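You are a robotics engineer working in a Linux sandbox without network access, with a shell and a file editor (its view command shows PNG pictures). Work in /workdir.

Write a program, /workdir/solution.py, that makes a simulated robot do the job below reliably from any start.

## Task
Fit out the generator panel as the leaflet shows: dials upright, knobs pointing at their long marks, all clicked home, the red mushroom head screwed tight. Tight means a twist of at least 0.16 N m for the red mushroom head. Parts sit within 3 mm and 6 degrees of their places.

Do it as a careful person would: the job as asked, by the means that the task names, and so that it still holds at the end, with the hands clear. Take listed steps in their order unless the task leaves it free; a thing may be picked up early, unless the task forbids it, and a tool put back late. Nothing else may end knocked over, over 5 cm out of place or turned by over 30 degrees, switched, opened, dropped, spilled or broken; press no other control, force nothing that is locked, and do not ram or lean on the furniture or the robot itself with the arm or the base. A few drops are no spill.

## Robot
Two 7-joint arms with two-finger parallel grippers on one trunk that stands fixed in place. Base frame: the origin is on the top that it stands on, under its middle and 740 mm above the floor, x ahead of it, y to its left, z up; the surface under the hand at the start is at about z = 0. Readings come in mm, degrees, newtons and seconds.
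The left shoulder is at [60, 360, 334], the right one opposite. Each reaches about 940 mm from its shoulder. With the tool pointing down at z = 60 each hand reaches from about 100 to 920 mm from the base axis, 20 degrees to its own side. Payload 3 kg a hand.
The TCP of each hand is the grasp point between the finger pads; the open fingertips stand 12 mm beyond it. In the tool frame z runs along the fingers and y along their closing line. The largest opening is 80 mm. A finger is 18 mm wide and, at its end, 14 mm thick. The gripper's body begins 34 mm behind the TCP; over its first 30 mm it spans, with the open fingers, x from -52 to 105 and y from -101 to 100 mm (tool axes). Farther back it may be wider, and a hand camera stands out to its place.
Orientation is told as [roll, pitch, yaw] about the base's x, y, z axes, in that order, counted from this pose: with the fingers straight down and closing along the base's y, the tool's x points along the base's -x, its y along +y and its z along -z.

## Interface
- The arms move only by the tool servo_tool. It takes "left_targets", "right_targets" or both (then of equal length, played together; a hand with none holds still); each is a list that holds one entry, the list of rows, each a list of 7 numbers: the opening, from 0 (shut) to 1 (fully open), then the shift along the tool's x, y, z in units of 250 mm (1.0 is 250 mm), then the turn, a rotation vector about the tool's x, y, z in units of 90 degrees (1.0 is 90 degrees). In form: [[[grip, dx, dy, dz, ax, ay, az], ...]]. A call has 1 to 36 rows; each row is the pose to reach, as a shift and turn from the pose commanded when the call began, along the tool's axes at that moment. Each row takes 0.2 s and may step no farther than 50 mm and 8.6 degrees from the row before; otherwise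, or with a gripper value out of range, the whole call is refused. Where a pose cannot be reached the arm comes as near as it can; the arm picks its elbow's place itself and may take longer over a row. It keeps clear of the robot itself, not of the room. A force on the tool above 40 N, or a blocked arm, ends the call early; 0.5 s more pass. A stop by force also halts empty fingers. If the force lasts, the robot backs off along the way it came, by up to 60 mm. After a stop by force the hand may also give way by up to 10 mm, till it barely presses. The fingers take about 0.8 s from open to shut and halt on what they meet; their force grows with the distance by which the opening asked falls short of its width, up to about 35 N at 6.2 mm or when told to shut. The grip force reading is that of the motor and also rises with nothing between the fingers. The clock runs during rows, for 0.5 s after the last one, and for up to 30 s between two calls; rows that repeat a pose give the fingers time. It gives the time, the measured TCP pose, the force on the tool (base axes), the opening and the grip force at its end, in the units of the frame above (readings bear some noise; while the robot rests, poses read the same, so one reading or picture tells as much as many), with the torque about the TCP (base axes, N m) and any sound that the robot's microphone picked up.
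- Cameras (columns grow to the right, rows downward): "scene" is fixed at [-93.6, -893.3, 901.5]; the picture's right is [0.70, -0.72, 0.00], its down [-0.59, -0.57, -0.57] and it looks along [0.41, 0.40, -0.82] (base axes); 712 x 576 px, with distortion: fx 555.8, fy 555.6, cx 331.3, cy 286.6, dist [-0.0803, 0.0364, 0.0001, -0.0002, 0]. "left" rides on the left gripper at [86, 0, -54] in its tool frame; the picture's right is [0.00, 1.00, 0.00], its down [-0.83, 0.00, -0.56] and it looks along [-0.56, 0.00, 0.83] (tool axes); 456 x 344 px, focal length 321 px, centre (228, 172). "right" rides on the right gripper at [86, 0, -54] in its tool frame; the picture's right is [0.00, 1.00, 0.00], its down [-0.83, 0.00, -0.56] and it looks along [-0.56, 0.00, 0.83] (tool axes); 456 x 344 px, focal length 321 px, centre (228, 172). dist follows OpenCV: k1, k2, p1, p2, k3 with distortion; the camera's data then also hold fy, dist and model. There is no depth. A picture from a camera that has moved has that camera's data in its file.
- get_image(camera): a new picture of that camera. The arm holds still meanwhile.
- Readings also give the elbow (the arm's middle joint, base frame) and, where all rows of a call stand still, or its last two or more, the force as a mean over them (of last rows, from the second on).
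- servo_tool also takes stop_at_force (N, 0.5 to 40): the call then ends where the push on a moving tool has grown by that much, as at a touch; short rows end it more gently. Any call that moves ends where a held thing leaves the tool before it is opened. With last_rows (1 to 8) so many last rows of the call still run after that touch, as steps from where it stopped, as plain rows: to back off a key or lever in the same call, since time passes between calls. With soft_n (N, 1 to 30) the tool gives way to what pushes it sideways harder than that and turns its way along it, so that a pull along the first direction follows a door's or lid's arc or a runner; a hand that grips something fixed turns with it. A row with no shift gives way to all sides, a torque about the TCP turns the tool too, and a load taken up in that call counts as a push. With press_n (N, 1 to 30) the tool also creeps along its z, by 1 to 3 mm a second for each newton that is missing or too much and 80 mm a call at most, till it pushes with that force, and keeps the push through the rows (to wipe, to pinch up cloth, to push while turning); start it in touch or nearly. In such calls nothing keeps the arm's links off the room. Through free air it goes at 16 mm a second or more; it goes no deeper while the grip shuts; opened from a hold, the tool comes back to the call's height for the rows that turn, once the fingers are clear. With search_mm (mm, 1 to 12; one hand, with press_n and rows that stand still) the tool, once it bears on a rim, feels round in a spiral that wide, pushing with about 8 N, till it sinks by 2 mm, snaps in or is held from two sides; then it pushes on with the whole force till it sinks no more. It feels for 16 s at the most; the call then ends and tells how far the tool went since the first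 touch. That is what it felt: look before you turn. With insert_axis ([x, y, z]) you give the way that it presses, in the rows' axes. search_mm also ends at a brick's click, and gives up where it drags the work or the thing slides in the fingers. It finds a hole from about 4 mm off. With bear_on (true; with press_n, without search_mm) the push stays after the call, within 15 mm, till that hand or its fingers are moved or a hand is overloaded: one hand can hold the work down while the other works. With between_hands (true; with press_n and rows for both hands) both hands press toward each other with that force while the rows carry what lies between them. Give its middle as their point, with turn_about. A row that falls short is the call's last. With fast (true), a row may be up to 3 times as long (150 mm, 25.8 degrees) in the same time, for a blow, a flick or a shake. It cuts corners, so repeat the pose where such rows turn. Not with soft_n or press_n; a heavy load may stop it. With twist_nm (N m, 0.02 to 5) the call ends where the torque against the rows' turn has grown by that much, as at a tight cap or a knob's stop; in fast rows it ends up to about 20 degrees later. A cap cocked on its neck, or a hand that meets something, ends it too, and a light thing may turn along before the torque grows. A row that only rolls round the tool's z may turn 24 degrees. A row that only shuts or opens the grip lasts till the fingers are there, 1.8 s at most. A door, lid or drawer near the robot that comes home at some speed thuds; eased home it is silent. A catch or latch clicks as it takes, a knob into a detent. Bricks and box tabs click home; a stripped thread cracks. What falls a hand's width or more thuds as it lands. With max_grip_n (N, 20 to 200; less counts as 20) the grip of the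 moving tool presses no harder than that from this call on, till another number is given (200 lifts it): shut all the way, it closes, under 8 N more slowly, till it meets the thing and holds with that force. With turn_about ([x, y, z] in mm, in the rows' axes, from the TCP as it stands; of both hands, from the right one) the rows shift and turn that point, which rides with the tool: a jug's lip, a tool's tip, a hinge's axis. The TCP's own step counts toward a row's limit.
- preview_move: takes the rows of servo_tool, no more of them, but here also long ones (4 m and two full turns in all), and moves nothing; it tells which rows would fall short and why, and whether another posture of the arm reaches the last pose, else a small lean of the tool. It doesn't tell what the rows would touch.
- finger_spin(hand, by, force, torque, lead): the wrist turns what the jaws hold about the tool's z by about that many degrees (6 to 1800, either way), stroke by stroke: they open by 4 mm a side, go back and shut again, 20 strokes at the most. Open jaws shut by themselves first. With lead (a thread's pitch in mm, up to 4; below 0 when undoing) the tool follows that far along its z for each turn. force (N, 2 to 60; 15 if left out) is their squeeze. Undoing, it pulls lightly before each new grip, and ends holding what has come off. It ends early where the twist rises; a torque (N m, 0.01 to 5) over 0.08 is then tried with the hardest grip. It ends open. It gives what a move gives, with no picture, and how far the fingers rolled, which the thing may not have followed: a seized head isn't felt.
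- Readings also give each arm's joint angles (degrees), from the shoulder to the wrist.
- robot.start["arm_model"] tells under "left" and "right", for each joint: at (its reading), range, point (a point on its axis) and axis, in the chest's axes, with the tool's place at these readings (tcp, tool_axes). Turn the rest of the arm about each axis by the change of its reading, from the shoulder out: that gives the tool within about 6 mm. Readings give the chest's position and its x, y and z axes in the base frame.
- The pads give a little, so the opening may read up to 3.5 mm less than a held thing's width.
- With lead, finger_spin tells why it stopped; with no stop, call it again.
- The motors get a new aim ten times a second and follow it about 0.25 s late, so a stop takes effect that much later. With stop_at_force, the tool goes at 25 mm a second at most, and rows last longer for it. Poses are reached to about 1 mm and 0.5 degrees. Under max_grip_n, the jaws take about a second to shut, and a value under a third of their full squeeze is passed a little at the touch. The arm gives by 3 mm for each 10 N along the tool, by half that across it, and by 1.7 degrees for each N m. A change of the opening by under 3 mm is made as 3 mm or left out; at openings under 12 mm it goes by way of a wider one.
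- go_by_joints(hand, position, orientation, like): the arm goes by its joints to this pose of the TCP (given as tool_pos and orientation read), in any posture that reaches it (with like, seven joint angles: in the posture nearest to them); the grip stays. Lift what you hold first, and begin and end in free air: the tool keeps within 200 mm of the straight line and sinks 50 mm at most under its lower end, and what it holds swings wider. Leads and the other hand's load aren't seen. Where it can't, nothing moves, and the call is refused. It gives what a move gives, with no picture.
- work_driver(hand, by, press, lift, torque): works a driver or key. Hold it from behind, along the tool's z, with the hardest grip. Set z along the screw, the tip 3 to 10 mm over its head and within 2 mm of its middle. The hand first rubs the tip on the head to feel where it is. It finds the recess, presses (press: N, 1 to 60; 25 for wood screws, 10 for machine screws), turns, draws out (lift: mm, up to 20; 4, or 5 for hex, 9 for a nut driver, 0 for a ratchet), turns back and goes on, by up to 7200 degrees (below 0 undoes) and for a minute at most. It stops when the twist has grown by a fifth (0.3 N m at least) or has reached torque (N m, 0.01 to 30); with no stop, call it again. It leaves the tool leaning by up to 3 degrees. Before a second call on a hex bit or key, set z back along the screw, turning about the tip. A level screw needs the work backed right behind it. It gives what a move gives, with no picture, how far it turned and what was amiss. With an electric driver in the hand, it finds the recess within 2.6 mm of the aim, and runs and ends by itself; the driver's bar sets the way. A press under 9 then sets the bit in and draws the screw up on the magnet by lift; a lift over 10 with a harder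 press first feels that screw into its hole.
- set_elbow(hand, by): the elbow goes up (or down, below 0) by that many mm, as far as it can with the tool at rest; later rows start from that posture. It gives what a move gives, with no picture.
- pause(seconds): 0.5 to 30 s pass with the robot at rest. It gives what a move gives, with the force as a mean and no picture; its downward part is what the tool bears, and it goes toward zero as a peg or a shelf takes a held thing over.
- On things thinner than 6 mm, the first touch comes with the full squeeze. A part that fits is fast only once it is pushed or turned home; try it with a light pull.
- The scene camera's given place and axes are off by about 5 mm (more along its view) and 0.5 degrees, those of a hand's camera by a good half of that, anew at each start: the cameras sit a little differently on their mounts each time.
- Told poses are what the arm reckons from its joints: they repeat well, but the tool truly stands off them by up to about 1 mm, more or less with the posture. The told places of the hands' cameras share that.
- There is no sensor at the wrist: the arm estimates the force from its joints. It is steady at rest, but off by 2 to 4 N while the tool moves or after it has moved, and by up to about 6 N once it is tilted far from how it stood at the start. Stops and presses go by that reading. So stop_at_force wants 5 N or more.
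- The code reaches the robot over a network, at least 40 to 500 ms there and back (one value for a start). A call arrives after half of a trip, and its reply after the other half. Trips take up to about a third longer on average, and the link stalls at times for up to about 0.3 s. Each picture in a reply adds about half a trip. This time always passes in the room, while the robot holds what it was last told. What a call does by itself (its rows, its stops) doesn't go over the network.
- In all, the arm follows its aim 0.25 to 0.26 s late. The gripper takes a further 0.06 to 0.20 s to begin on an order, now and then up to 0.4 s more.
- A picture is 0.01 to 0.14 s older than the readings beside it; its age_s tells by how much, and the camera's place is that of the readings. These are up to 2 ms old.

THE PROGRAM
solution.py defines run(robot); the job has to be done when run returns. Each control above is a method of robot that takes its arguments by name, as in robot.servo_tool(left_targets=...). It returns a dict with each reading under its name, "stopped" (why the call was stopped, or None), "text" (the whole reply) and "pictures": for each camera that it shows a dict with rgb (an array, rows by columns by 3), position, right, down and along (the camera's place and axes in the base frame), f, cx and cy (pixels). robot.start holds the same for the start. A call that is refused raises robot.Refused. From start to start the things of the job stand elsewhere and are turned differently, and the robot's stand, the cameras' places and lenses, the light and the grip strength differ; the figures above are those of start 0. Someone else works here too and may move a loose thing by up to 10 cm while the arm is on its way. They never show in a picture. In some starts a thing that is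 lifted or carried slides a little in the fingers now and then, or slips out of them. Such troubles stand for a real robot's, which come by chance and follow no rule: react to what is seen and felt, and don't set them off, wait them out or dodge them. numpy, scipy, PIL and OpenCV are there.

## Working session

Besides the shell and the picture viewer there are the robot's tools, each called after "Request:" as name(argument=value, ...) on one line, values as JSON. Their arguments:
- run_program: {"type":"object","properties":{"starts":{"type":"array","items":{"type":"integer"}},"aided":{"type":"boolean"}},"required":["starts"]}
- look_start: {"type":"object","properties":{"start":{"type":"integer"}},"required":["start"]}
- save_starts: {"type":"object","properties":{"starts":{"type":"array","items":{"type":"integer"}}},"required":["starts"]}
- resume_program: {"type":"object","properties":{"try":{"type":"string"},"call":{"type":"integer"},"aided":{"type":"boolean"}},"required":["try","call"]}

Start 0 reads:
t: 0.0
left_tool_pos: [556.5, -57.8, 304.9]
left_orientation: [-0.1, 0.0, 0.0]
left_contact_force: [0.0, 0.0, 0.0]
left_ft_torque: [0.0, 0.0, 0.0]
left_gripper_width: 79.9
left_gripper_force: 0.0
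left_joint angles: [33.7, 18.9, 7.3, 97.3, -2.6, 63.9, 41.7]
left_elbow: [204.1, 252.3, 606.0]
right_tool_pos: [433.1, -450.0, 322.4]
right_orientation: [0.1, 0.0, 0.0]
right_contact_force: [0.0, 0.0, 0.0]
right_ft_torque: [0.0, 0.0, 0.0]
right_gripper_width: 79.9
right_gripper_force: 0.0
right_joint angles: [-14.1, -28.3, 0.4, 148.5, 0.4, 59.9, -13.9]
right_elbow: [-14.9, -341.0, 650.8]
chest position: [-0.0, -0.1, 334.0]
chest axes: [[1.0, 0.0004, 0.0], [-0.0004, 1.0, 0.0], [0.0, 0.0, 1.0]]
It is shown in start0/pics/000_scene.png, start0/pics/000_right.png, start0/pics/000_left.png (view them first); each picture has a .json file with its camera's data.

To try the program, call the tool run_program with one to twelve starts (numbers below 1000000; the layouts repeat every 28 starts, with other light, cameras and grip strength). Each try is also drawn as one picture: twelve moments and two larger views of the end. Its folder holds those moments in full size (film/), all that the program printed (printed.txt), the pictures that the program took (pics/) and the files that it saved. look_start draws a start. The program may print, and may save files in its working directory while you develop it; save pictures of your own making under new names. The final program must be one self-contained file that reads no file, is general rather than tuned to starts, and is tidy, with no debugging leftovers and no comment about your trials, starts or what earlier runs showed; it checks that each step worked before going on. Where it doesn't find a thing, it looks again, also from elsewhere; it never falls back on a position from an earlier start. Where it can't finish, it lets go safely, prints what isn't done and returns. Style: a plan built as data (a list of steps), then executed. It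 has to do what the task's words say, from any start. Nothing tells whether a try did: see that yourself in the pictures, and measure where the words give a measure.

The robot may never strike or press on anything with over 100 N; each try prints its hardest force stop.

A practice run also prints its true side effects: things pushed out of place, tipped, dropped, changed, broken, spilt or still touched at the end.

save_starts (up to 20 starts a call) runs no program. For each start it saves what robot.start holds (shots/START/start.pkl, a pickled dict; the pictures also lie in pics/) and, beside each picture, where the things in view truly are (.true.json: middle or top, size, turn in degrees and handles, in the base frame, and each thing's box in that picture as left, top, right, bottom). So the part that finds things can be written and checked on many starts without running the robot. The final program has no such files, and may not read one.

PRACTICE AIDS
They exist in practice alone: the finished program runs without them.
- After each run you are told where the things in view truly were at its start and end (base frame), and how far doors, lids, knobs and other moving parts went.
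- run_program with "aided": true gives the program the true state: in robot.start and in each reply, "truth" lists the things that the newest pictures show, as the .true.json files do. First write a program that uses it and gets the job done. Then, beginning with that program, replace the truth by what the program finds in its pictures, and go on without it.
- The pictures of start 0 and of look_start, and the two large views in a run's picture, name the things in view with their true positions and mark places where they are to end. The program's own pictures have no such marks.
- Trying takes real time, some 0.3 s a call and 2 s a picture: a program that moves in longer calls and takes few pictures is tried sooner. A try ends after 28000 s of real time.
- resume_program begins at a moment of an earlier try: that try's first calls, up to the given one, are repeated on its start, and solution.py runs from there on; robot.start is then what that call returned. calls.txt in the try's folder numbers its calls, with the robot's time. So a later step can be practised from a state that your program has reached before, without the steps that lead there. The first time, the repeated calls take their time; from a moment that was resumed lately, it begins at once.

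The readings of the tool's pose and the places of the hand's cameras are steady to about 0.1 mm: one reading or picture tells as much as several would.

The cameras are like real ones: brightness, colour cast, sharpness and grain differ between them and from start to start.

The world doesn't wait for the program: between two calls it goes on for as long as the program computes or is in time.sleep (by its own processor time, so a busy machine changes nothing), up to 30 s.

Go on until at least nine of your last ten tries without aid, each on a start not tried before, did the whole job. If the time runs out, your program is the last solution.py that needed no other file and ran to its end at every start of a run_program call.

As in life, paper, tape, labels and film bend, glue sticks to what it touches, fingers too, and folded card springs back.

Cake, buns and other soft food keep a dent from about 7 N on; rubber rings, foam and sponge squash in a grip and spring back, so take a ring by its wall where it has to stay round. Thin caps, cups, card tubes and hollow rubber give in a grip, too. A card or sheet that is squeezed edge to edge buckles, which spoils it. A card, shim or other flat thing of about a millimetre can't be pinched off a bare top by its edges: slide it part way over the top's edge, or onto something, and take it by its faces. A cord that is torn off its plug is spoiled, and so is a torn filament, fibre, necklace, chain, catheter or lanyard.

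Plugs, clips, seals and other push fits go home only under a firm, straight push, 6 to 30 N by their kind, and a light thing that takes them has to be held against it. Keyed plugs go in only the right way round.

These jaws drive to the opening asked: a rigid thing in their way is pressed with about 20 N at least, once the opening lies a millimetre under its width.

```bash
cd /workdir; ls -laR . | head -50; cat start0/pics/*.json; nproc; free -g; python3 -c "import cv2, scipy, numpy; print(cv2.__version__, scipy.__version__, numpy.__version__)"
```

```text
.:
total 16
drwxr-xr-x  4 agent agent 4096 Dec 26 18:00 .
drwxr-xr-x 22 root  root  4096 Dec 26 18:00 ..
drwxr-xr-x  2 agent agent 4096 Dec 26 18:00 pics
drwxr-xr-x  3 agent agent 4096 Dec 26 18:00 start0

./pics:
total 8
drwxr-xr-x 2 agent agent 4096 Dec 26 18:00 .
drwxr-xr-x 4 agent agent 4096 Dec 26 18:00 ..

./start0:
total 12
drwxr-xr-x 3 agent agent 4096 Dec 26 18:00 .
drwxr-xr-x 4 agent agent 4096 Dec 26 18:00 ..
drwxr-xr-x 2 agent agent 4096 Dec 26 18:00 pics

./start0/pics:
total 988
drwxr-xr-x 2 agent agent   4096 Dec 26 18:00 .
drwxr-xr-x 3 agent agent   4096 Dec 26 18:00 ..
-rw-r--r-- 1 agent agent    194 Jan  1  1970 000_left.json
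-rw-r--r-- 1 agent agent 181992 Jan  1  1970 000_left.png
-rw-r--r-- 1 agent agent    193 Jan  1  1970 000_right.json
-rw-r--r-- 1 agent agent 224357 Jan  1  1970 000_right.png
-rw-r--r-- 1 agent agent    275 Jan  1  1970 000_scene.json
-rw-r--r-- 1 agent agent 578476 Jan  1  1970 000_scene.png
{"position": [470.1, -57.9, 359.0], "right": [-0.0011, 1.0, -0.0009], "down": [0.8263, 0.0015, 0.5634], "along": [0.5634, -0.0001, -0.8263], "f": 321.1, "cx": 228.0, "cy": 172.0, "age_s": 0.028}{"position": [346.8, -450.6, 376.3], "right": [-0.0013, 1.0, 0.0026], "down": [0.8267, -0.0003, 0.5627], "along": [0.5627, 0.003, -0.8267], "f": 321.1, "cx": 228.0, "cy": 172.0, "age_s": 0.049}{"position": [-93.6, -893.3, 901.5], "right": [0.6966, -0.7175, 0.0], "down": [-0.5907, -0.5735, -0.5676], "along": [0.4073, 0.3954, -0.8233], "f": 555.8, "cx": 331.3, "cy": 286.6, "fy": 555.6, "dist": [-0.0803, 0.0364, 0.0001, -0.0002, 0], "model": "radial", "age_s": 0.036}2
               total        used        free      shared  buff/cache   available
Mem:               3           0           3           0           0           3
Swap:              0           0           0
4.12.0 1.16.1 2.3.5
```

View /workdir/start0/pics/000_scene.png

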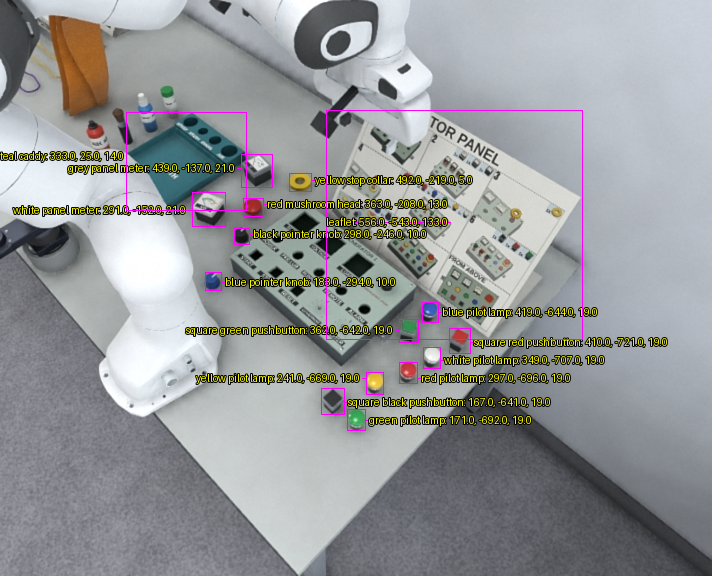

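View /workdir/start0/pics/000_right.png

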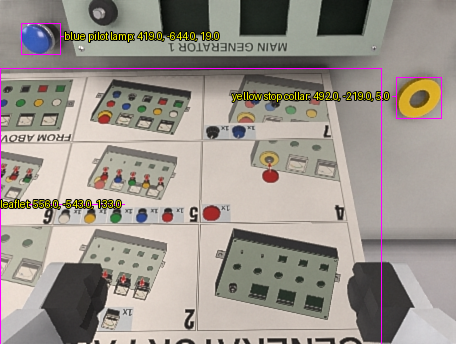

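View /workdir/start0/pics/000_left.png

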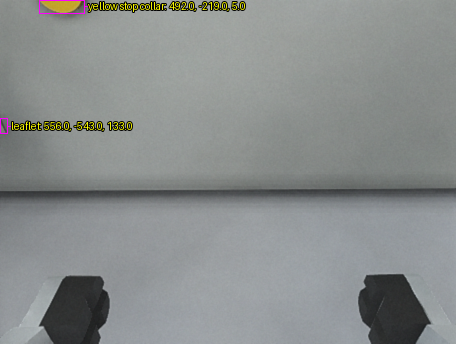

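Request:
save_starts(starts=[0,1,2,3,4,5,6,7,8,9,10,11,12,13])

```text
shots/0: start.pkl, pics/000_scene.true.json, pics/000_right.true.json, pics/000_left.true.json
shots/1: start.pkl, pics/000_scene.true.json, pics/000_right.true.json, pics/000_left.true.json
shots/2: start.pkl, pics/000_scene.true.json, pics/000_right.true.json, pics/000_left.true.json
shots/3: start.pkl, pics/000_scene.true.json, pics/000_right.true.json, pics/000_left.true.json
shots/4: start.pkl, pics/000_scene.true.json, pics/000_right.true.json, pics/000_left.true.json
shots/5: start.pkl, pics/000_scene.true.json, pics/000_right.true.json, pics/000_left.true.json
shots/6: start.pkl, pics/000_scene.true.json, pics/000_right.true.json, pics/000_left.true.json
shots/7: start.pkl, pics/000_scene.true.json, pics/000_right.true.json, pics/000_left.true.json
shots/8: start.pkl, pics/000_scene.true.json, pics/000_right.true.json, pics/000_left.true.json
shots/9: start.pkl, pics/000_scene.true.json, pics/000_right.true.json, pics/000_left.true.json
shots/10: start.pkl, pics/000_scene.true.json, pics/000_right.true.json, pics/000_left.true.json
shots/11: start.pkl, pics/000_scene.true.json, pics/000_right.true.json, pics/000_left.true.json
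shots/12: start.pkl, pics/000_scene.true.json, pics/000_right.true.json, pics/000_left.true.json
shots/13: start.pkl, pics/000_scene.true.json, pics/000_right.true.json, pics/000_left.true.json
```

Request:
look_start(start=1)

```text
t: 0.0
left_tool_pos: [484.9, -1.9, 296.8]
left_orientation: [0.0, -0.1, -0.1]
left_contact_force: [0.0, 0.0, 0.0]
left_ft_torque: [0.0, 0.0, 0.0]
left_gripper_width: 80.0
left_gripper_force: 0.0
left_joint angles: [36.4, 3.8, 4.2, 119.2, -0.5, 56.9, 40.7]
left_elbow: [139.0, 294.0, 644.2]
right_tool_pos: [358.3, -464.0, 298.5]
right_orientation: [0.0, 0.0, 0.2]
right_contact_force: [0.0, 0.0, 0.0]
right_ft_torque: [0.0, 0.0, 0.0]
right_gripper_width: 80.0
right_gripper_force: 0.0
right_joint angles: [-23.2, -41.2, 3.9, 161.2, 3.0, 60.0, -21.9]
right_elbow: [-71.9, -297.1, 626.0]
chest position: [-0.1, -0.1, 334.0]
chest axes: [[1.0, 0.0004, 0.0], [-0.0004, 1.0, 0.0], [0.0, 0.0, 1.0]]
pictures: runs/002_start1/pics/000_scene.png, runs/002_start1/pics/000_right.png, runs/002_start1/pics/000_left.png
```

```bash
cd /workdir; ls -R shots/0; cat shots/0/pics/000_scene.true.json; echo; cat shots/0/pics/000_right.true.json; python3 -c "
import pickle
s=pickle.load(open('shots/0/start.pkl','rb'))
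for k,v in s.items():
    if k=='pictures':
        for c,p in v.items(): print(c,{a:(b if a!='rgb' else b.shape) for a,b in p.items()})
    else: print(k,v)
"
```

```text
shots/0:
pics
start.pkl

shots/0/pics:
000_left.json
000_left.png
000_left.true.json
000_right.json
000_right.png
000_right.true.json
000_scene.json
000_scene.png
000_scene.true.json
{"time_s": 0.0, "things": [{"name": "yellow stop collar", "centre": [492.0, -219.0, 5.0], "size": [48.0, 48.0, 9.0], "yaw": -105.0, "tilt": 0, "foot_top_z": [0.0, 9.0], "box": [289, 173, 311, 191]}, {"name": "grey panel meter", "centre": [439.0, -137.0, 21.0], "size": [48.0, 48.0, 41.0], "yaw": -98.0, "tilt": 0, "foot_top_z": [0.0, 41.0], "box": [241, 154, 272, 187]}, {"name": "white panel meter", "centre": [291.0, -152.0, 21.0], "size": [48.0, 48.0, 41.0], "yaw": -71.0, "tilt": 0, "foot_top_z": [0.0, 41.0], "box": [192, 192, 225, 226]}, {"name": "white pilot lamp", "centre": [349.0, -707.0, 19.0], "size": [29.0, 29.0, 38.0], "yaw": -86.0, "tilt": 0, "foot_top_z": [0.0, 38.0], "box": [423, 347, 440, 368]}, {"name": "yellow pilot lamp", "centre": [241.0, -669.0, 19.0], "size": [29.0, 29.0, 38.0], "yaw": -97.0, "tilt": 0, "foot_top_z": [0.0, 38.0], "box": [366, 372, 383, 394]}, {"name": "green pilot lamp", "centre": [171.0, -692.0, 19.0], "size": [29.0, 29.0, 38.0], "yaw": -118.0, "tilt": 0, "foot_top_z": [0.0, 38.0], "box": [347, 409, 365, 430]}, {"name": "blue pilot lamp", "centre": [419.0, -644.0, 19.0], "size": [29.0, 29.0, 38.0], "yaw": -97.0, "tilt": 0, "foot_top_z": [0.0, 38.0], "box": [422, 302, 438, 322]}, {"name": "red pilot lamp", "centre": [297.0, -696.0, 19.0], "size": [29.0, 29.0, 38.0], "yaw": -79.0, "tilt": 0, "foot_top_z": [0.0, 38.0], "box": [399, 362, 417, 383]}, {"name": "square green pushbutton", "centre":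 [362.0, -642.0, 19.0], "size": [28.0, 28.0, 38.0], "yaw": -62.0, "tilt": 0, "foot_top_z": [0.0, 38.0], "box": [399, 319, 418, 342]}, {"name": "square red pushbutton", "centre": [410.0, -721.0, 19.0], "size": [28.0, 28.0, 38.0], "yaw": -80.0, "tilt": 0, "foot_top_z": [0.0, 38.0], "box": [449, 328, 470, 353]}, {"name": "square black pushbutton", "centre": [167.0, -641.0, 19.0], "size": [28.0, 28.0, 38.0], "yaw": -92.0, "tilt": 0, "foot_top_z": [0.0, 38.0], "box": [321, 388, 344, 414]}, {"name": "black pointer knob", "centre": [298.0, -246.0, 10.0], "size": [30.0, 30.0, 19.0], "yaw": -76.0, "tilt": 0, "foot_top_z": [0.0, 19.0], "box": [234, 228, 249, 244]}, {"name": "blue pointer knob", "centre": [183.0, -294.0, 10.0], "size": [30.0, 30.0, 19.0], "yaw": -86.0, "tilt": 0, "foot_top_z": [0.0, 19.0], "box": [205, 272, 221, 290]}, {"name": "red mushroom head", "centre": [363.0, -208.0, 13.0], "size": [40.0, 40.0, 26.0], "yaw": -97.0, "tilt": 0, "foot_top_z": [0.0, 26.0], "box": [243, 198, 263, 216]}, {"name": "leaflet", "centre": [556.0, -543.0, 133.0], "size": [420.0, 193.0, 265.0], "yaw": -89.0, "tilt": 0, "foot_top_z": [0.0, 265.0], "box": [326, 110, 582, 339]}, {"name": "teal caddy", "centre": [333.0, 25.0, 14.0], "size": [200.0, 245.0, 28.0], "yaw": -90.0, "tilt": 0, "foot_top_z": [0.0, 28.0], "box": [126, 112, 246, 210]}]}
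{"time_s": 0.0, "things": [{"name": "yellow stop collar", "centre": [492.0, -219.0, 5.0], "size": [48.0, 48.0, 9.0], "yaw": -105.0, "tilt": 0, "foot_top_z": [0.0, 9.0], "box": [396, 77, 441, 118]}, {"name": "grey panel meter", "centre": [439.0, -137.0, 21.0], "size": [48.0, 48.0, 41.0], "yaw": -98.0, "tilt": 0, "foot_top_z": [0.0, 41.0]}, {"name": "white panel meter", "centre": [291.0, -152.0, 21.0], "size": [48.0, 48.0, 41.0], "yaw": -71.0, "tilt": 0, "foot_top_z": [0.0, 41.0]}, {"name": "white pilot lamp", "centre": [349.0, -707.0, 19.0], "size": [29.0, 29.0, 38.0], "yaw": -86.0, "tilt": 0, "foot_top_z": [0.0, 38.0]}, {"name": "yellow pilot lamp", "centre": [241.0, -669.0, 19.0], "size": [29.0, 29.0, 38.0], "yaw": -97.0, "tilt": 0, "foot_top_z": [0.0, 38.0]}, {"name": "green pilot lamp", "centre": [171.0, -692.0, 19.0], "size": [29.0, 29.0, 38.0], "yaw": -118.0, "tilt": 0, "foot_top_z": [0.0, 38.0]}, {"name": "blue pilot lamp", "centre": [419.0, -644.0, 19.0], "size": [29.0, 29.0, 38.0], "yaw": -97.0, "tilt": 0, "foot_top_z": [0.0, 38.0], "box": [21, 23, 60, 54]}, {"name": "red pilot lamp", "centre": [297.0, -696.0, 19.0], "size": [29.0, 29.0, 38.0], "yaw": -79.0, "tilt": 0, "foot_top_z": [0.0, 38.0]}, {"name": "square green pushbutton", "centre": [362.0, -642.0, 19.0], "size": [28.0, 28.0, 38.0], "yaw": -62.0, "tilt": 0, "foot_top_z": [0.0, 38.0]}, {"name": "square red pushbutton", "centre": [410.0, -721.0, 19.0], "size": [28.0, 28.0, 38.0], "yaw": -80.0, "tilt": 0, "foot_top_z": [0.0, 38.0]}, {"name": "square black pushbutton", "centre": [167.0, -641.0, 19.0], "size": [28.0, 28.0, 38.0], "yaw": -92.0, "tilt": 0, "foot_top_z": [0.0, 38.0]}, {"name": "black pointer knob", "centre": [298.0, -246.0, 10.0], "size": [30.0, 30.0, 19.0], "yaw": -76.0, "tilt": 0, "foot_top_z":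 [0.0, 19.0]}, {"name": "blue pointer knob", "centre": [183.0, -294.0, 10.0], "size": [30.0, 30.0, 19.0], "yaw": -86.0, "tilt": 0, "foot_top_z": [0.0, 19.0]}, {"name": "red mushroom head", "centre": [363.0, -208.0, 13.0], "size": [40.0, 40.0, 26.0], "yaw": -97.0, "tilt": 0, "foot_top_z": [0.0, 26.0]}, {"name": "leaflet", "centre": [556.0, -543.0, 133.0], "size": [420.0, 193.0, 265.0], "yaw": -89.0, "tilt": 0, "foot_top_z": [0.0, 265.0], "box": [0, 68, 381, 344]}, {"name": "teal caddy", "centre": [333.0, 25.0, 14.0], "size": [200.0, 245.0, 28.0], "yaw": -90.0, "tilt": 0, "foot_top_z": [0.0, 28.0]}]}stopped None
text t: 0.0
left_tool_pos: [556.5, -57.8, 304.9]
left_orientation: [-0.1, 0.0, 0.0]
left_contact_force: [0.0, 0.0, 0.0]
left_ft_torque: [0.0, 0.0, 0.0]
left_gripper_width: 79.9
left_gripper_force: 0.0
left_joint angles: [33.7, 18.9, 7.3, 97.3, -2.6, 63.9, 41.7]
left_elbow: [204.1, 252.3, 606.0]
right_tool_pos: [433.1, -450.0, 322.4]
right_orientation: [0.1, 0.0, 0.0]
right_contact_force: [0.0, 0.0, 0.0]
right_ft_torque: [0.0, 0.0, 0.0]
right_gripper_width: 79.9
right_gripper_force: 0.0
right_joint angles: [-14.1, -28.3, 0.4, 148.5, 0.4, 59.9, -13.9]
right_elbow: [-14.9, -341.0, 650.8]
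chest position: [-0.0, -0.1, 334.0]
chest axes: [[1.0, 0.0004, 0.0], [-0.0004, 1.0, 0.0], [0.0, 0.0, 1.0]]
t 0.0
left_tool_pos [556.5, -57.8, 304.9]
left_orientation [-0.1, 0.0, 0.0]
left_contact_force [0.0, 0.0, 0.0]
left_ft_torque [0.0, 0.0, 0.0]
left_gripper_width 79.9
left_gripper_force 0.0
left_joint angles [33.7, 18.9, 7.3, 97.3, -2.6, 63.9, 41.7]
left_elbow [204.1, 252.3, 606.0]
right_tool_pos [433.1, -450.0, 322.4]
right_orientation [0.1, 0.0, 0.0]
right_contact_force [0.0, 0.0, 0.0]
right_ft_torque [0.0, 0.0, 0.0]
right_gripper_width 79.9
right_gripper_force 0.0
right_joint angles [-14.1, -28.3, 0.4, 148.5, 0.4, 59.9, -13.9]
right_elbow [-14.9, -341.0, 650.8]
chest position [-0.0, -0.1, 334.0]
chest axes [[1.0, 0.0004, 0.0], [-0.0004, 1.0, 0.0], [0.0, 0.0, 1.0]]
scene {'position': array([ -93.6, -893.3,  901.5]), 'right': array([ 0.6966, -0.7175,  0.    ]), 'down': array([-0.5907, -0.5735, -0.5676]), 'along': array([ 0.4073,  0.3954, -0.8233]), 'f': 555.8, 'cx': 331.3, 'cy': 286.6, 'fy': 555.6, 'dist': array([-0.0803,  0.0364,  0.0001, -0.0002,  0.    ]), 'model': 'radial', 'age_s': 0.036, 'rgb': (576, 712, 3)}
right {'position': array([ 346.8, -450.6,  376.3]), 'right': array([-0.0013,  1.    ,  0.0026]), 'down': array([ 8.267e-01, -3.000e-04,  5.627e-01]), 'along': array([ 0.5627,  0.003 , -0.8267]), 'f': 321.1, 'cx': 228.0, 'cy': 172.0, 'age_s': 0.049, 'rgb': (344, 456, 3)}
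left {'position': array([470.1, -57.9, 359. ]), 'right': array([-1.1e-03,  1.0e+00, -9.0e-04]), 'down': array([0.8263, 0.0015, 0.5634]), 'along': array([ 5.634e-01, -1.000e-04, -8.263e-01]), 'f': 321.1, 'cx': 228.0, 'cy': 172.0, 'age_s': 0.028, 'rgb': (344, 456, 3)}
arm_model {'left': {'at': [33.68, 18.91, 7.27, 97.3, -2.56, 63.92, 41.68], 'range': [[-164.0, 164.0], [-99.0, 99.0], [-164.0, 164.0], [6.0, 174.0], [-164.0, 164.0], [-33.0, 179.0], [-209.0, 119.0]], 'point': [[60.0, 360.0, 0.0], [60.0, 360.0, 0.0], [145.2, 303.2, 299.0], [203.8, 251.6, 272.5], [490.9, 0.7, 177.9], [490.9, 0.7, 177.9], [556.6, -57.9, 71.0]], 'axis': [[0.0, 0.0, -1.0], [0.5546, 0.8321, 0.0], [-0.2697, 0.1797, -0.946], [0.6498, 0.759, -0.041], [-0.6707, 0.5979, 0.4391], [0.6651, 0.7467, -0.0008], [0.0001, 0.0011, 1.0]], 'slides': [False, False, False, False, False, False, False], 'tcp': [556.6, -58.0, -29.0], 'tool_axes': [[-1.0, 0.0002, 0.0001], [0.0002, 1.0, -0.0011], [-0.0001, -0.0011, -1.0]]}, 'right': {'at': [-14.1, -28.34, 0.42, 148.53, 0.37, 59.89, -13.91], 'range': [[-164.0, 164.0], [-99.0, 99.0], [-164.0, 164.0], [6.0, 174.0], [-164.0, 164.0], [-33.0, 179.0], [-209.0, 119.0]], 'point': [[60.0, -360.0, 0.0], [60.0, -360.0, 0.0], [-85.5, -323.4, 278.1], [-14.9, -340.6, 317.3], [347.7, -429.6, 195.6], [347.7, -429.6, 195.6], [433.0, -450.5, 88.4]], 'axis': [[0.0, 0.0, 1.0], [0.2437, 0.9699, 0.0], [-0.4605, 0.1157, 0.8801], [0.2374, 0.9714, -0.0035], [0.8393, -0.2069, -0.5028], [0.2406, 0.9706, 0.0021], [-0.0008, 0.0023, -1.0]], 'slides': [False, False, False, False, False, False, False], 'tcp': [432.9, -450.3, -11.6], 'tool_axes': [[-1.0, 0.0001, 0.0008], [0.0001, 1.0, 0.0023], [-0.0008, 0.0023, -1.0]]}}
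```

View /workdir/runs/002_start1/pics/000_scene.png

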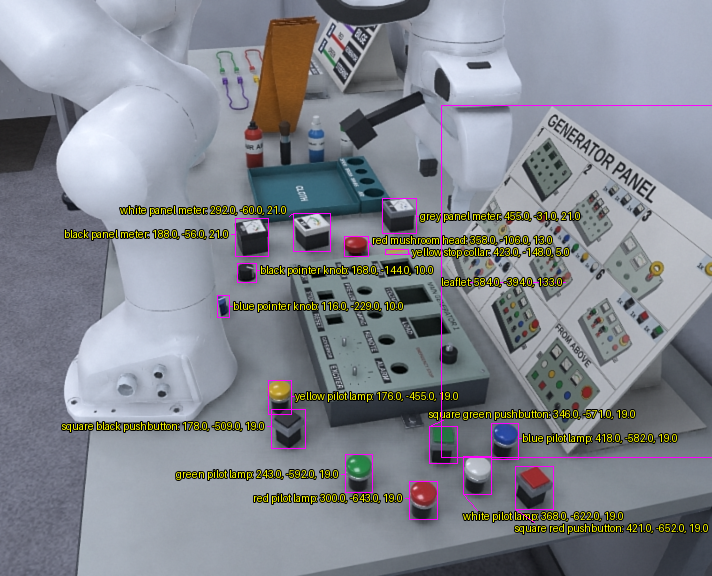

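Request:
save_starts(starts=[14,15,16,17,18,19,20,21,22,23,24,25,26,27])

```text
shots/14: start.pkl, pics/000_scene.true.json, pics/000_right.true.json, pics/000_left.true.json
shots/15: start.pkl, pics/000_scene.true.json, pics/000_right.true.json, pics/000_left.true.json
shots/16: start.pkl, pics/000_scene.true.json, pics/000_right.true.json, pics/000_left.true.json
shots/17: start.pkl, pics/000_scene.true.json, pics/000_right.true.json, pics/000_left.true.json
shots/18: start.pkl, pics/000_scene.true.json, pics/000_right.true.json, pics/000_left.true.json
shots/19: start.pkl, pics/000_scene.true.json, pics/000_right.true.json, pics/000_left.true.json
shots/20: start.pkl, pics/000_scene.true.json, pics/000_right.true.json, pics/000_left.true.json
shots/21: start.pkl, pics/000_scene.true.json, pics/000_right.true.json, pics/000_left.true.json
shots/22: start.pkl, pics/000_scene.true.json, pics/000_right.true.json, pics/000_left.true.json
shots/23: start.pkl, pics/000_scene.true.json, pics/000_right.true.json, pics/000_left.true.json
shots/24: start.pkl, pics/000_scene.true.json, pics/000_right.true.json, pics/000_left.true.json
shots/25: start.pkl, pics/000_scene.true.json, pics/000_right.true.json, pics/000_left.true.json
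shots/26: start.pkl, pics/000_scene.true.json, pics/000_right.true.json, pics/000_left.true.json
shots/27: start.pkl, pics/000_scene.true.json, pics/000_right.true.json, pics/000_left.true.json
```

```bash
cd /workdir; mkdir -p dev view; cat > dev/tile.py <<'E'
import sys,cv2,numpy as np
def tile(files,out,cols=2,scale=1.0,labels=None):
    ims=[cv2.imread(f) if isinstance(f,str) else f for f in files]
    ims=[cv2.resize(i,None,fx=scale,fy=scale,interpolation=cv2.INTER_CUBIC if scale>1 else cv2.INTER_AREA) for i in ims]
    h=max(i.shape[0] for i in ims);w=max(i.shape[1] for i in ims)
    rows=(len(ims)+cols-1)//cols
    o=np.zeros((rows*h,cols*w,3),np.uint8)
    for k,i in enumerate(ims):
        y,x=k//cols*h,k%cols*w
        o[y:y+i.shape[0],x:x+i.shape[1]]=i
        if labels: cv2.putText(o,str(labels[k]),(x+3,y+15),0,0.5,(0,255,255),1)
    cv2.imwrite(out,o)
if __name__=='__main__':
    tile(sys.argv[4:],sys.argv[1],int(sys.argv[2]),float(sys.argv[3]),[f.split('/')[-1][:-4] for f in sys.argv[4:]])
E
python3 dev/tile.py view/a.png 3 0.9 shots/{0,2,3,4,5,6}/pics/000_scene.png; python3 dev/tile.py view/b.png 3 1.3 shots/{1,2,3,4,5,6,7,8,9}/pics/000_right.png
```

```text
(no output)
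```

View /workdir/view/a.png

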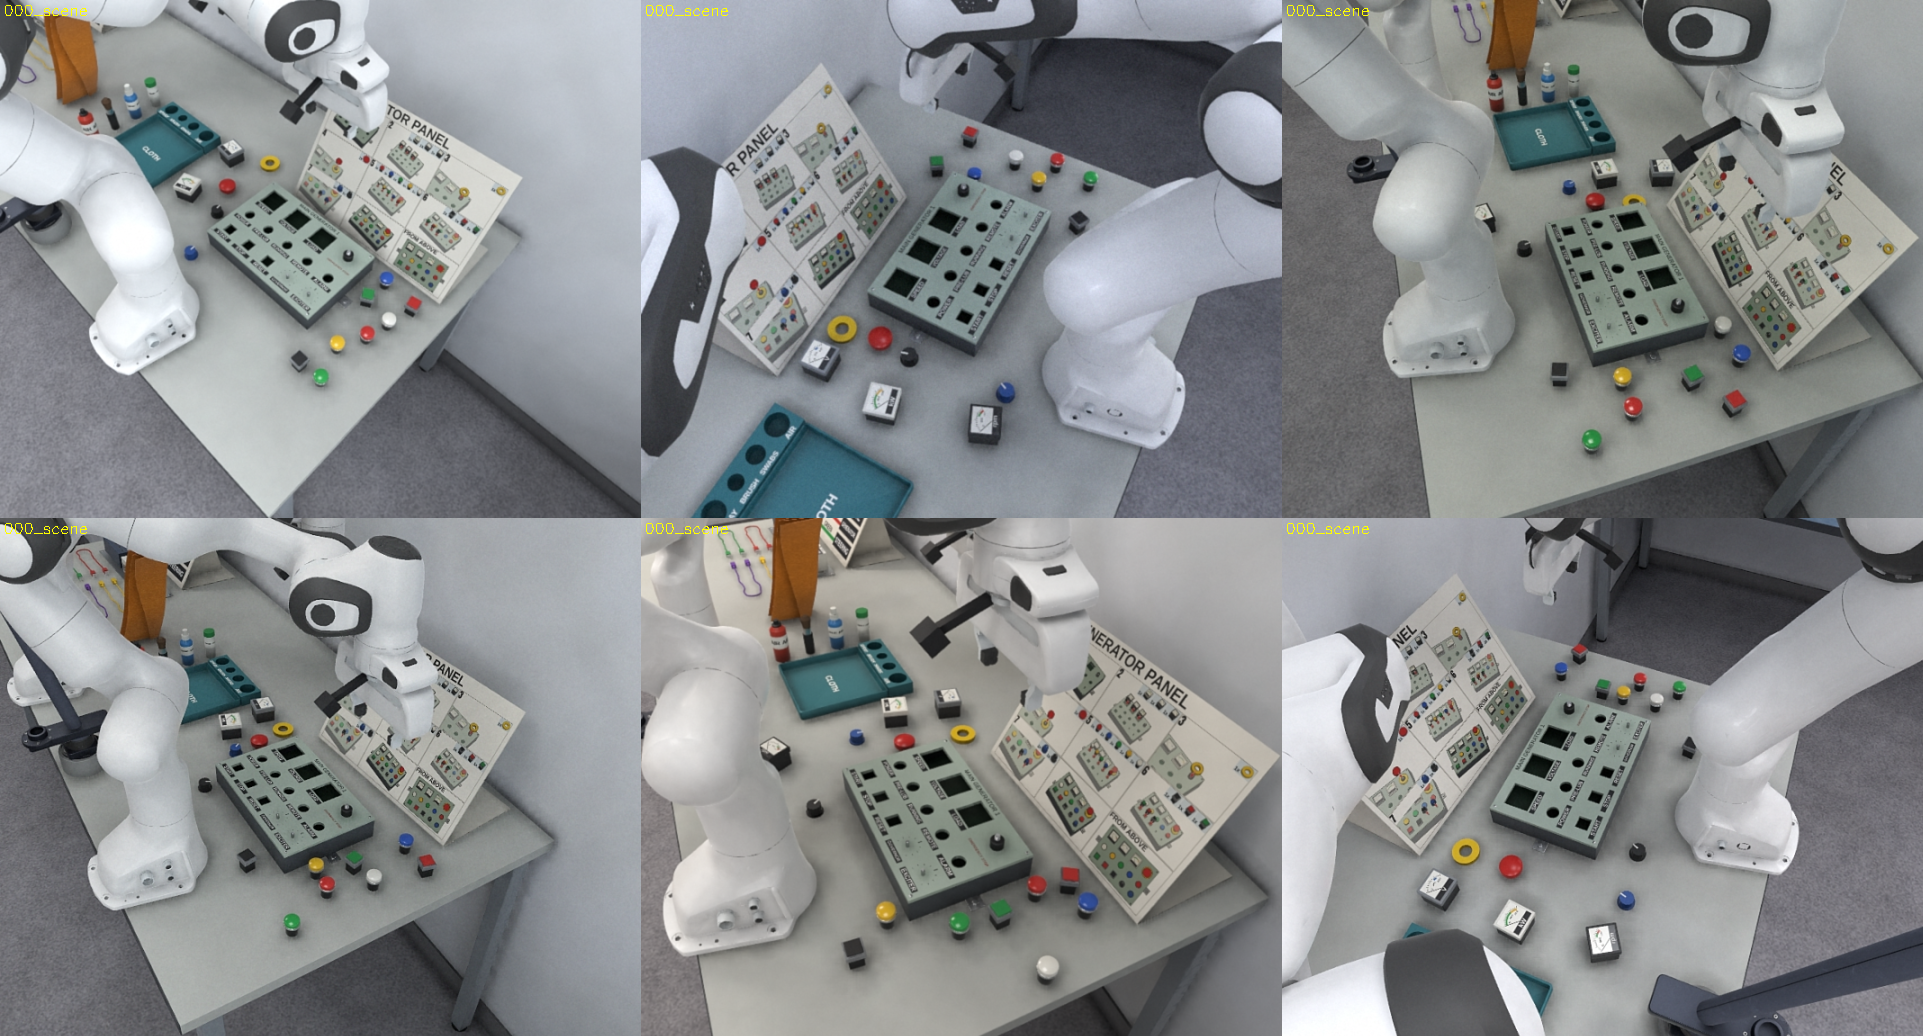

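View /workdir/view/b.png

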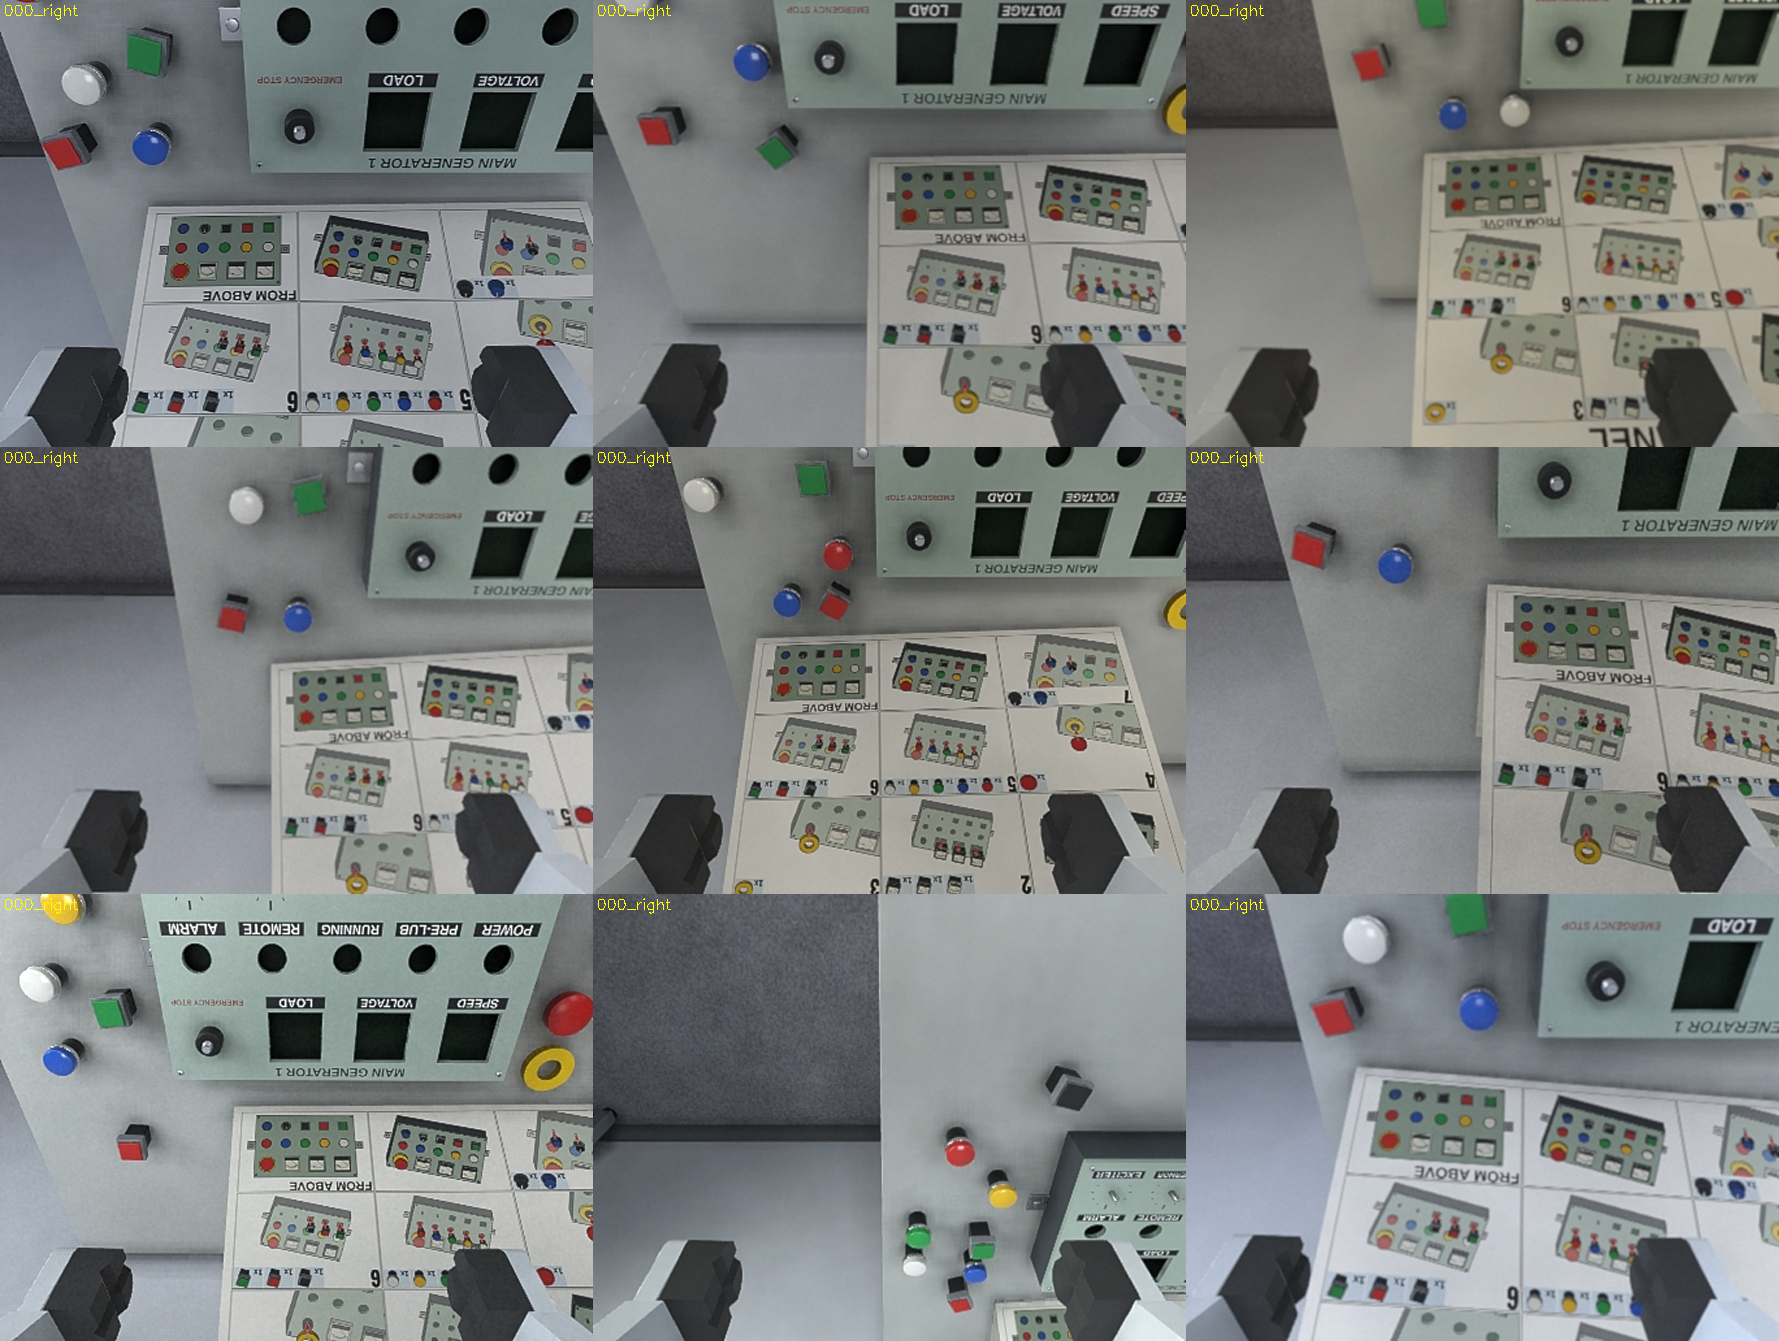

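```bash
cd /workdir; python3 - <<'E'
import json,pickle,numpy as np
names=set()
for s in range(28):
    t=json.load(open(f'shots/{s}/pics/000_scene.true.json'))['things']
    st=pickle.load(open(f'shots/{s}/start.pkl','rb'))
    p=st['pictures']['scene']
    d={x['name']:x for x in t}
    names|=set(d)
    parts=[x for x in t if any(k in x['name'] for k in('meter','lamp','button','knob','collar','mushroom'))]
    c=np.array([x['centre'] for x in parts])
    L=d.get('leaflet',{})
    print(s,len(parts),'leaf',L.get('centre'),L.get('yaw'),'x',c[:,0].min(),c[:,0].max(),'y',c[:,1].min(),c[:,1].max(),'R',st['right_tool_pos'],'L',st['left_tool_pos'],'cam',p['position'],p['f'])
print(names)
E
```

```text
0 14 leaf [556.0, -543.0, 133.0] -89.0 x 167.0 492.0 y -721.0 -137.0 R [433.1, -450.0, 322.4] L [556.5, -57.8, 304.9] cam [ -93.6 -893.3  901.5] 555.8
1 15 leaf [584.0, -394.0, 133.0] -89.0 x 116.0 455.0 y -652.0 -31.0 R [358.3, -464.0, 298.5] L [484.9, -1.9, 296.8] cam [  104.8 -1089.2   615.3] 693.9
2 15 leaf [588.0, -325.0, 133.0] -89.0 x 159.0 478.0 y -740.0 -154.0 R [403.1, -519.2, 328.6] L [484.3, -28.9, 372.0] cam [ 53.2 120.3 948.4] 715.8
3 15 leaf None None x 118.0 516.0 y -636.0 -66.0 R [402.0, -532.5, 377.2] L [573.7, -6.4, 299.2] cam [  65.3 -964.9  821.6] 641.9
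4 14 leaf [613.0, -376.0, 133.0] -86.0 x 178.0 462.0 y -627.0 -40.0 R [362.0, -561.7, 343.0] L [553.3, -80.9, 317.2] cam [ -169.3 -1219.7   955.7] 749.9
5 15 leaf None None x 133.0 493.0 y -657.0 -52.0 R [364.3, -490.4, 376.4] L [557.2, -55.9, 268.7] cam [  70.6 -956.9  731.9] 655.6
6 15 leaf [598.0, -304.0, 133.0] -94.0 x 143.0 461.0 y -651.0 -39.0 R [421.7, -507.8, 313.5] L [563.7, -65.2, 272.4] cam [108.1 190.3 858.8] 598.1
7 13 leaf [582.0, -344.0, 133.0] -89.0 x 170.0 526.0 y -710.0 -141.0 R [334.3, -490.8, 330.9] L [565.9, -51.5, 276.5] cam [-103.3   66.4  872.2] 681.9
8 12 leaf [604.0, -415.0, 133.0] -85.0 x 169.0 483.0 y -751.0 -150.0 R [68.5, -779.8, 289.5] L [558.0, -49.9, 322.7] cam [   32.8 -1083.4   735.3] 596.8
9 15 leaf [592.0, -445.0, 133.0] -95.0 x 120.0 480.0 y -646.0 -45.0 R [398.5, -540.0, 268.5] L [643.9, -26.0, 328.4] cam [ 97.  195.6 939.2] 652.0
10 15 leaf [602.0, -462.0, 133.0] -90.0 x 197.0 473.0 y -747.0 -145.0 R [434.2, -503.7, 377.7] L [532.1, -78.4, 294.6] cam [ -154.1 -1017.1  1210.7] 749.9
11 13 leaf None None x 169.0 458.0 y -748.0 -133.0 R [69.4, -779.5, 330.1] L [541.3, -8.2, 330.0] cam [  85.2 -614.7 1083.7] 590.1
12 15 leaf None None x 166.0 490.0 y -748.0 -147.0 R [69.1, -779.3, 304.9] L [517.9, -92.9, 338.0] cam [   84.1 -1110.7   788.8] 607.3
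13 15 leaf None None x 151.0 494.0 y -749.0 -137.0 R [69.1, -779.8, 274.7] L [539.5, -91.5, 346.1] cam [120.1  67.8 911.9] 611.9
14 14 leaf [615.0, -275.0, 133.0] -93.0 x 114.0 504.0 y -640.0 -33.0 R [346.5, -498.5, 315.2] L [571.7, -31.7, 296.5] cam [-155.4 -996.6  714.4] 716.3
15 15 leaf None None x 108.0 488.0 y -755.0 -135.0 R [69.0, -779.5, 334.7] L [482.4, -52.3, 374.6] cam [-123.7  296.5  631.1] 749.9
16 15 leaf [598.0, -174.0, 133.0] -87.0 x 141.0 506.0 y -557.0 48.0 R [356.8, -493.4, 372.9] L [634.1, -29.0, 312.0] cam [  70.2 -939.1  724.7] 670.6
17 15 leaf None None x 152.0 510.0 y -740.0 -138.0 R [68.5, -780.6, 302.4] L [557.0, -54.3, 357.7] cam [ 21.8  77.3 945.1] 692.1
18 13 leaf [602.0, -319.0, 133.0] -95.0 x 186.0 493.0 y -636.0 -39.0 R [397.6, -493.9, 377.1] L [585.4, -41.6, 274.7] cam [ -284.4 -1120.8   970.1] 749.9
19 14 leaf None None x 169.0 447.0 y -753.0 -149.0 R [69.5, -779.8, 288.9] L [483.9, -29.0, 374.7] cam [  -36.  -1398.5   949.8] 749.9
20 13 leaf [604.0, -406.0, 133.0] -89.0 x 137.0 481.0 y -643.0 -48.0 R [339.8, -501.4, 285.2] L [556.2, -107.8, 303.1] cam [-153.3 -873.6  757.5] 689.9
21 14 leaf [614.0, -490.0, 133.0] -94.0 x 137.0 452.0 y -742.0 -166.0 R [361.1, -411.4, 350.5] L [594.8, -23.1, 337.1] cam [  1.9 168.7 911.7] 749.9
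22 15 leaf [594.0, -506.0, 133.0] -97.0 x 132.0 487.0 y -755.0 -153.0 R [447.1, -470.9, 333.5] L [485.1, -12.1, 360.7] cam [ 82.7 130.1 964.7] 709.6
23 15 leaf [616.0, -427.0, 133.0] -91.0 x 168.0 546.0 y -744.0 -149.0 R [426.2, -449.9, 360.2] L [616.0, -35.2, 365.8] cam [  -1.6 -912.2  946.5] 555.8
24 15 leaf None None x 179.0 516.0 y -734.0 -146.0 R [192.8, -758.4, 321.0] L [563.4, -83.4, 334.7] cam [ 43.3  43.9 926.3] 695.4
25 13 leaf [610.0, -327.0, 133.0] -95.0 x 134.0 517.0 y -644.0 -31.0 R [346.0, -518.0, 358.5] L [558.7, -39.8, 369.1] cam [-127.  -941.4  710.1] 605.2
26 15 leaf [601.0, -413.0, 133.0] -83.0 x 128.0 492.0 y -647.0 -40.0 R [453.2, -512.5, 316.6] L [549.5, -9.0, 308.4] cam [  133.6 -1067.    750.1] 611.7
27 15 leaf [567.0, -521.0, 133.0] -91.0 x 179.0 445.0 y -749.0 -150.0 R [405.2, -522.1, 377.0] L [551.5, -94.4, 340.7] cam [ -79.8 -878.5  941.6] 616.4
{'black panel meter', 'swab tube', 'green pilot lamp', 'yellow stop collar', 'square black pushbutton', 'black pointer knob', 'square green pushbutton', 'red mushroom head', 'square red pushbutton', 'teal caddy', 'white panel meter', 'yellow pilot lamp', 'blue pointer knob', 'grey panel meter', 'red pilot lamp', 'blue pilot lamp', 'leaflet', 'white pilot lamp', 'small spray bottle'}
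```

```bash
cd /workdir; cat > dev/base.py <<'E'
import time, pickle
import numpy as np
import cv2
from scipy.spatial.transform import Rotation as Rot
R0 = np.diag([-1.0, 1.0, -1.0])
def rpy(r, p, y):
    return Rot.from_euler('xyz', [r, p, y], degrees=True).as_matrix() @ R0
def to_rpy(R):
    return Rot.from_matrix(R @ R0).as_euler('xyz', degrees=True)
class Arm:
    def __init__(s, robot, side):
        s.robot, s.side = robot, side
        s.take(robot.start); s.grip = s.width/80
        s.grip=min(1,s.grip)
    def take(s, r):
        s.r = r
        s.p = np.array(r[s.side+'_tool_pos'], float)
        s.R = rpy(*r[s.side+'_orientation'])
        s.width = r[s.side+'_gripper_width']
        s.q = r[s.side+'_joint angles']
        s.F = np.array(r[s.side+'_contact_force'])
        return r
    def rows(s, p, R, grip=None, step=45, n=None, hold=0):
        g = s.grip if grip is None else grip
        d = s.R.T @ (np.array(p, float) - s.p)
        w = Rot.from_matrix(s.R.T @ R).as_rotvec(degrees=True)
        n = n or max(1, int(np.ceil(max(np.linalg.norm(d)/step, np.linalg.norm(w)/8))))
        rows=[[g, *(d*k/n/250), *(w*k/n/90)] for k in range(1, n+1)]
        return [[float(x) for x in r] for r in rows+[rows[-1]]*hold]
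    def go(s, p=None, R=None, grip=None, step=45, n=None, hold=0, **kw):
        p = s.p if p is None else p; R = s.R if R is None else R
        rows = s.rows(p, R, grip, step, n, hold)
        if grip is not None: s.grip = grip
        t=time.time()
        r = s.take(s.robot.servo_tool(**{s.side+'_targets': [rows]}, **kw))
        print('go',s.side, np.round(p,1), np.round(to_rpy(R),1), '->', s.p, r[s.side+'_orientation'], 'q',s.q,'F', s.F,'T',r[s.side+'_ft_torque'], 'w', s.width, 'stop', r['stopped'], 't', r['t'], list(r.get('pictures',{})), 'real %.1f'%(time.time()-t))
        return r
    def look(s, name=None):
        t=time.time()
        r = s.robot.get_image(camera=s.side)
        pic=r['pictures'][s.side]
        if name: pickle.dump((pic,r.get('truth')),open(name+'.pkl','wb'))
        return pic
CAM=np.array([86,0,-54.0]); CAX=np.array([[0,1,0],[-.8267,0,-.5627],[-.5627,0,.8267]])
def view_pose(target, dist, pitch, yaw, roll=0):
    R=rpy(roll,pitch,yaw)
    c=np.array(target,float)-dist*(R@CAX[2])
    return c-R@CAM, R
E
cat dev/base.py > solution.py; cat >> solution.py <<'E'
def run(robot):
    a=Arm(robot,'right')
    print(robot.start.get('truth'))
    r=a.go([400,-400,330],rpy(0,0,0)); print(r['text']); print(r.keys())
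    for k,(y,z) in enumerate([(-300,190),(-400,190),(-500,190),(-500,80),(-400,80),(-300,80)]):
        x=500+z*0.6
        p,R=view_pose([x,y,z],200,-15,0)
        a.go(p,R); a.look('leaf%d'%k)
    for k,(x,y,d) in enumerate([(330,-340,380),(370,-270,200),(370,-400,200),(290,-400,200),(290,-270,200)]):
        p,R=view_pose([x,y,50],d,30,0)
        a.go(p,R); a.look('panel%d'%k)
    p,R=view_pose([370,-340,50],300,0,0)
    a.go(p,R); a.look('panel9')
E
```

```text
(no output)
```

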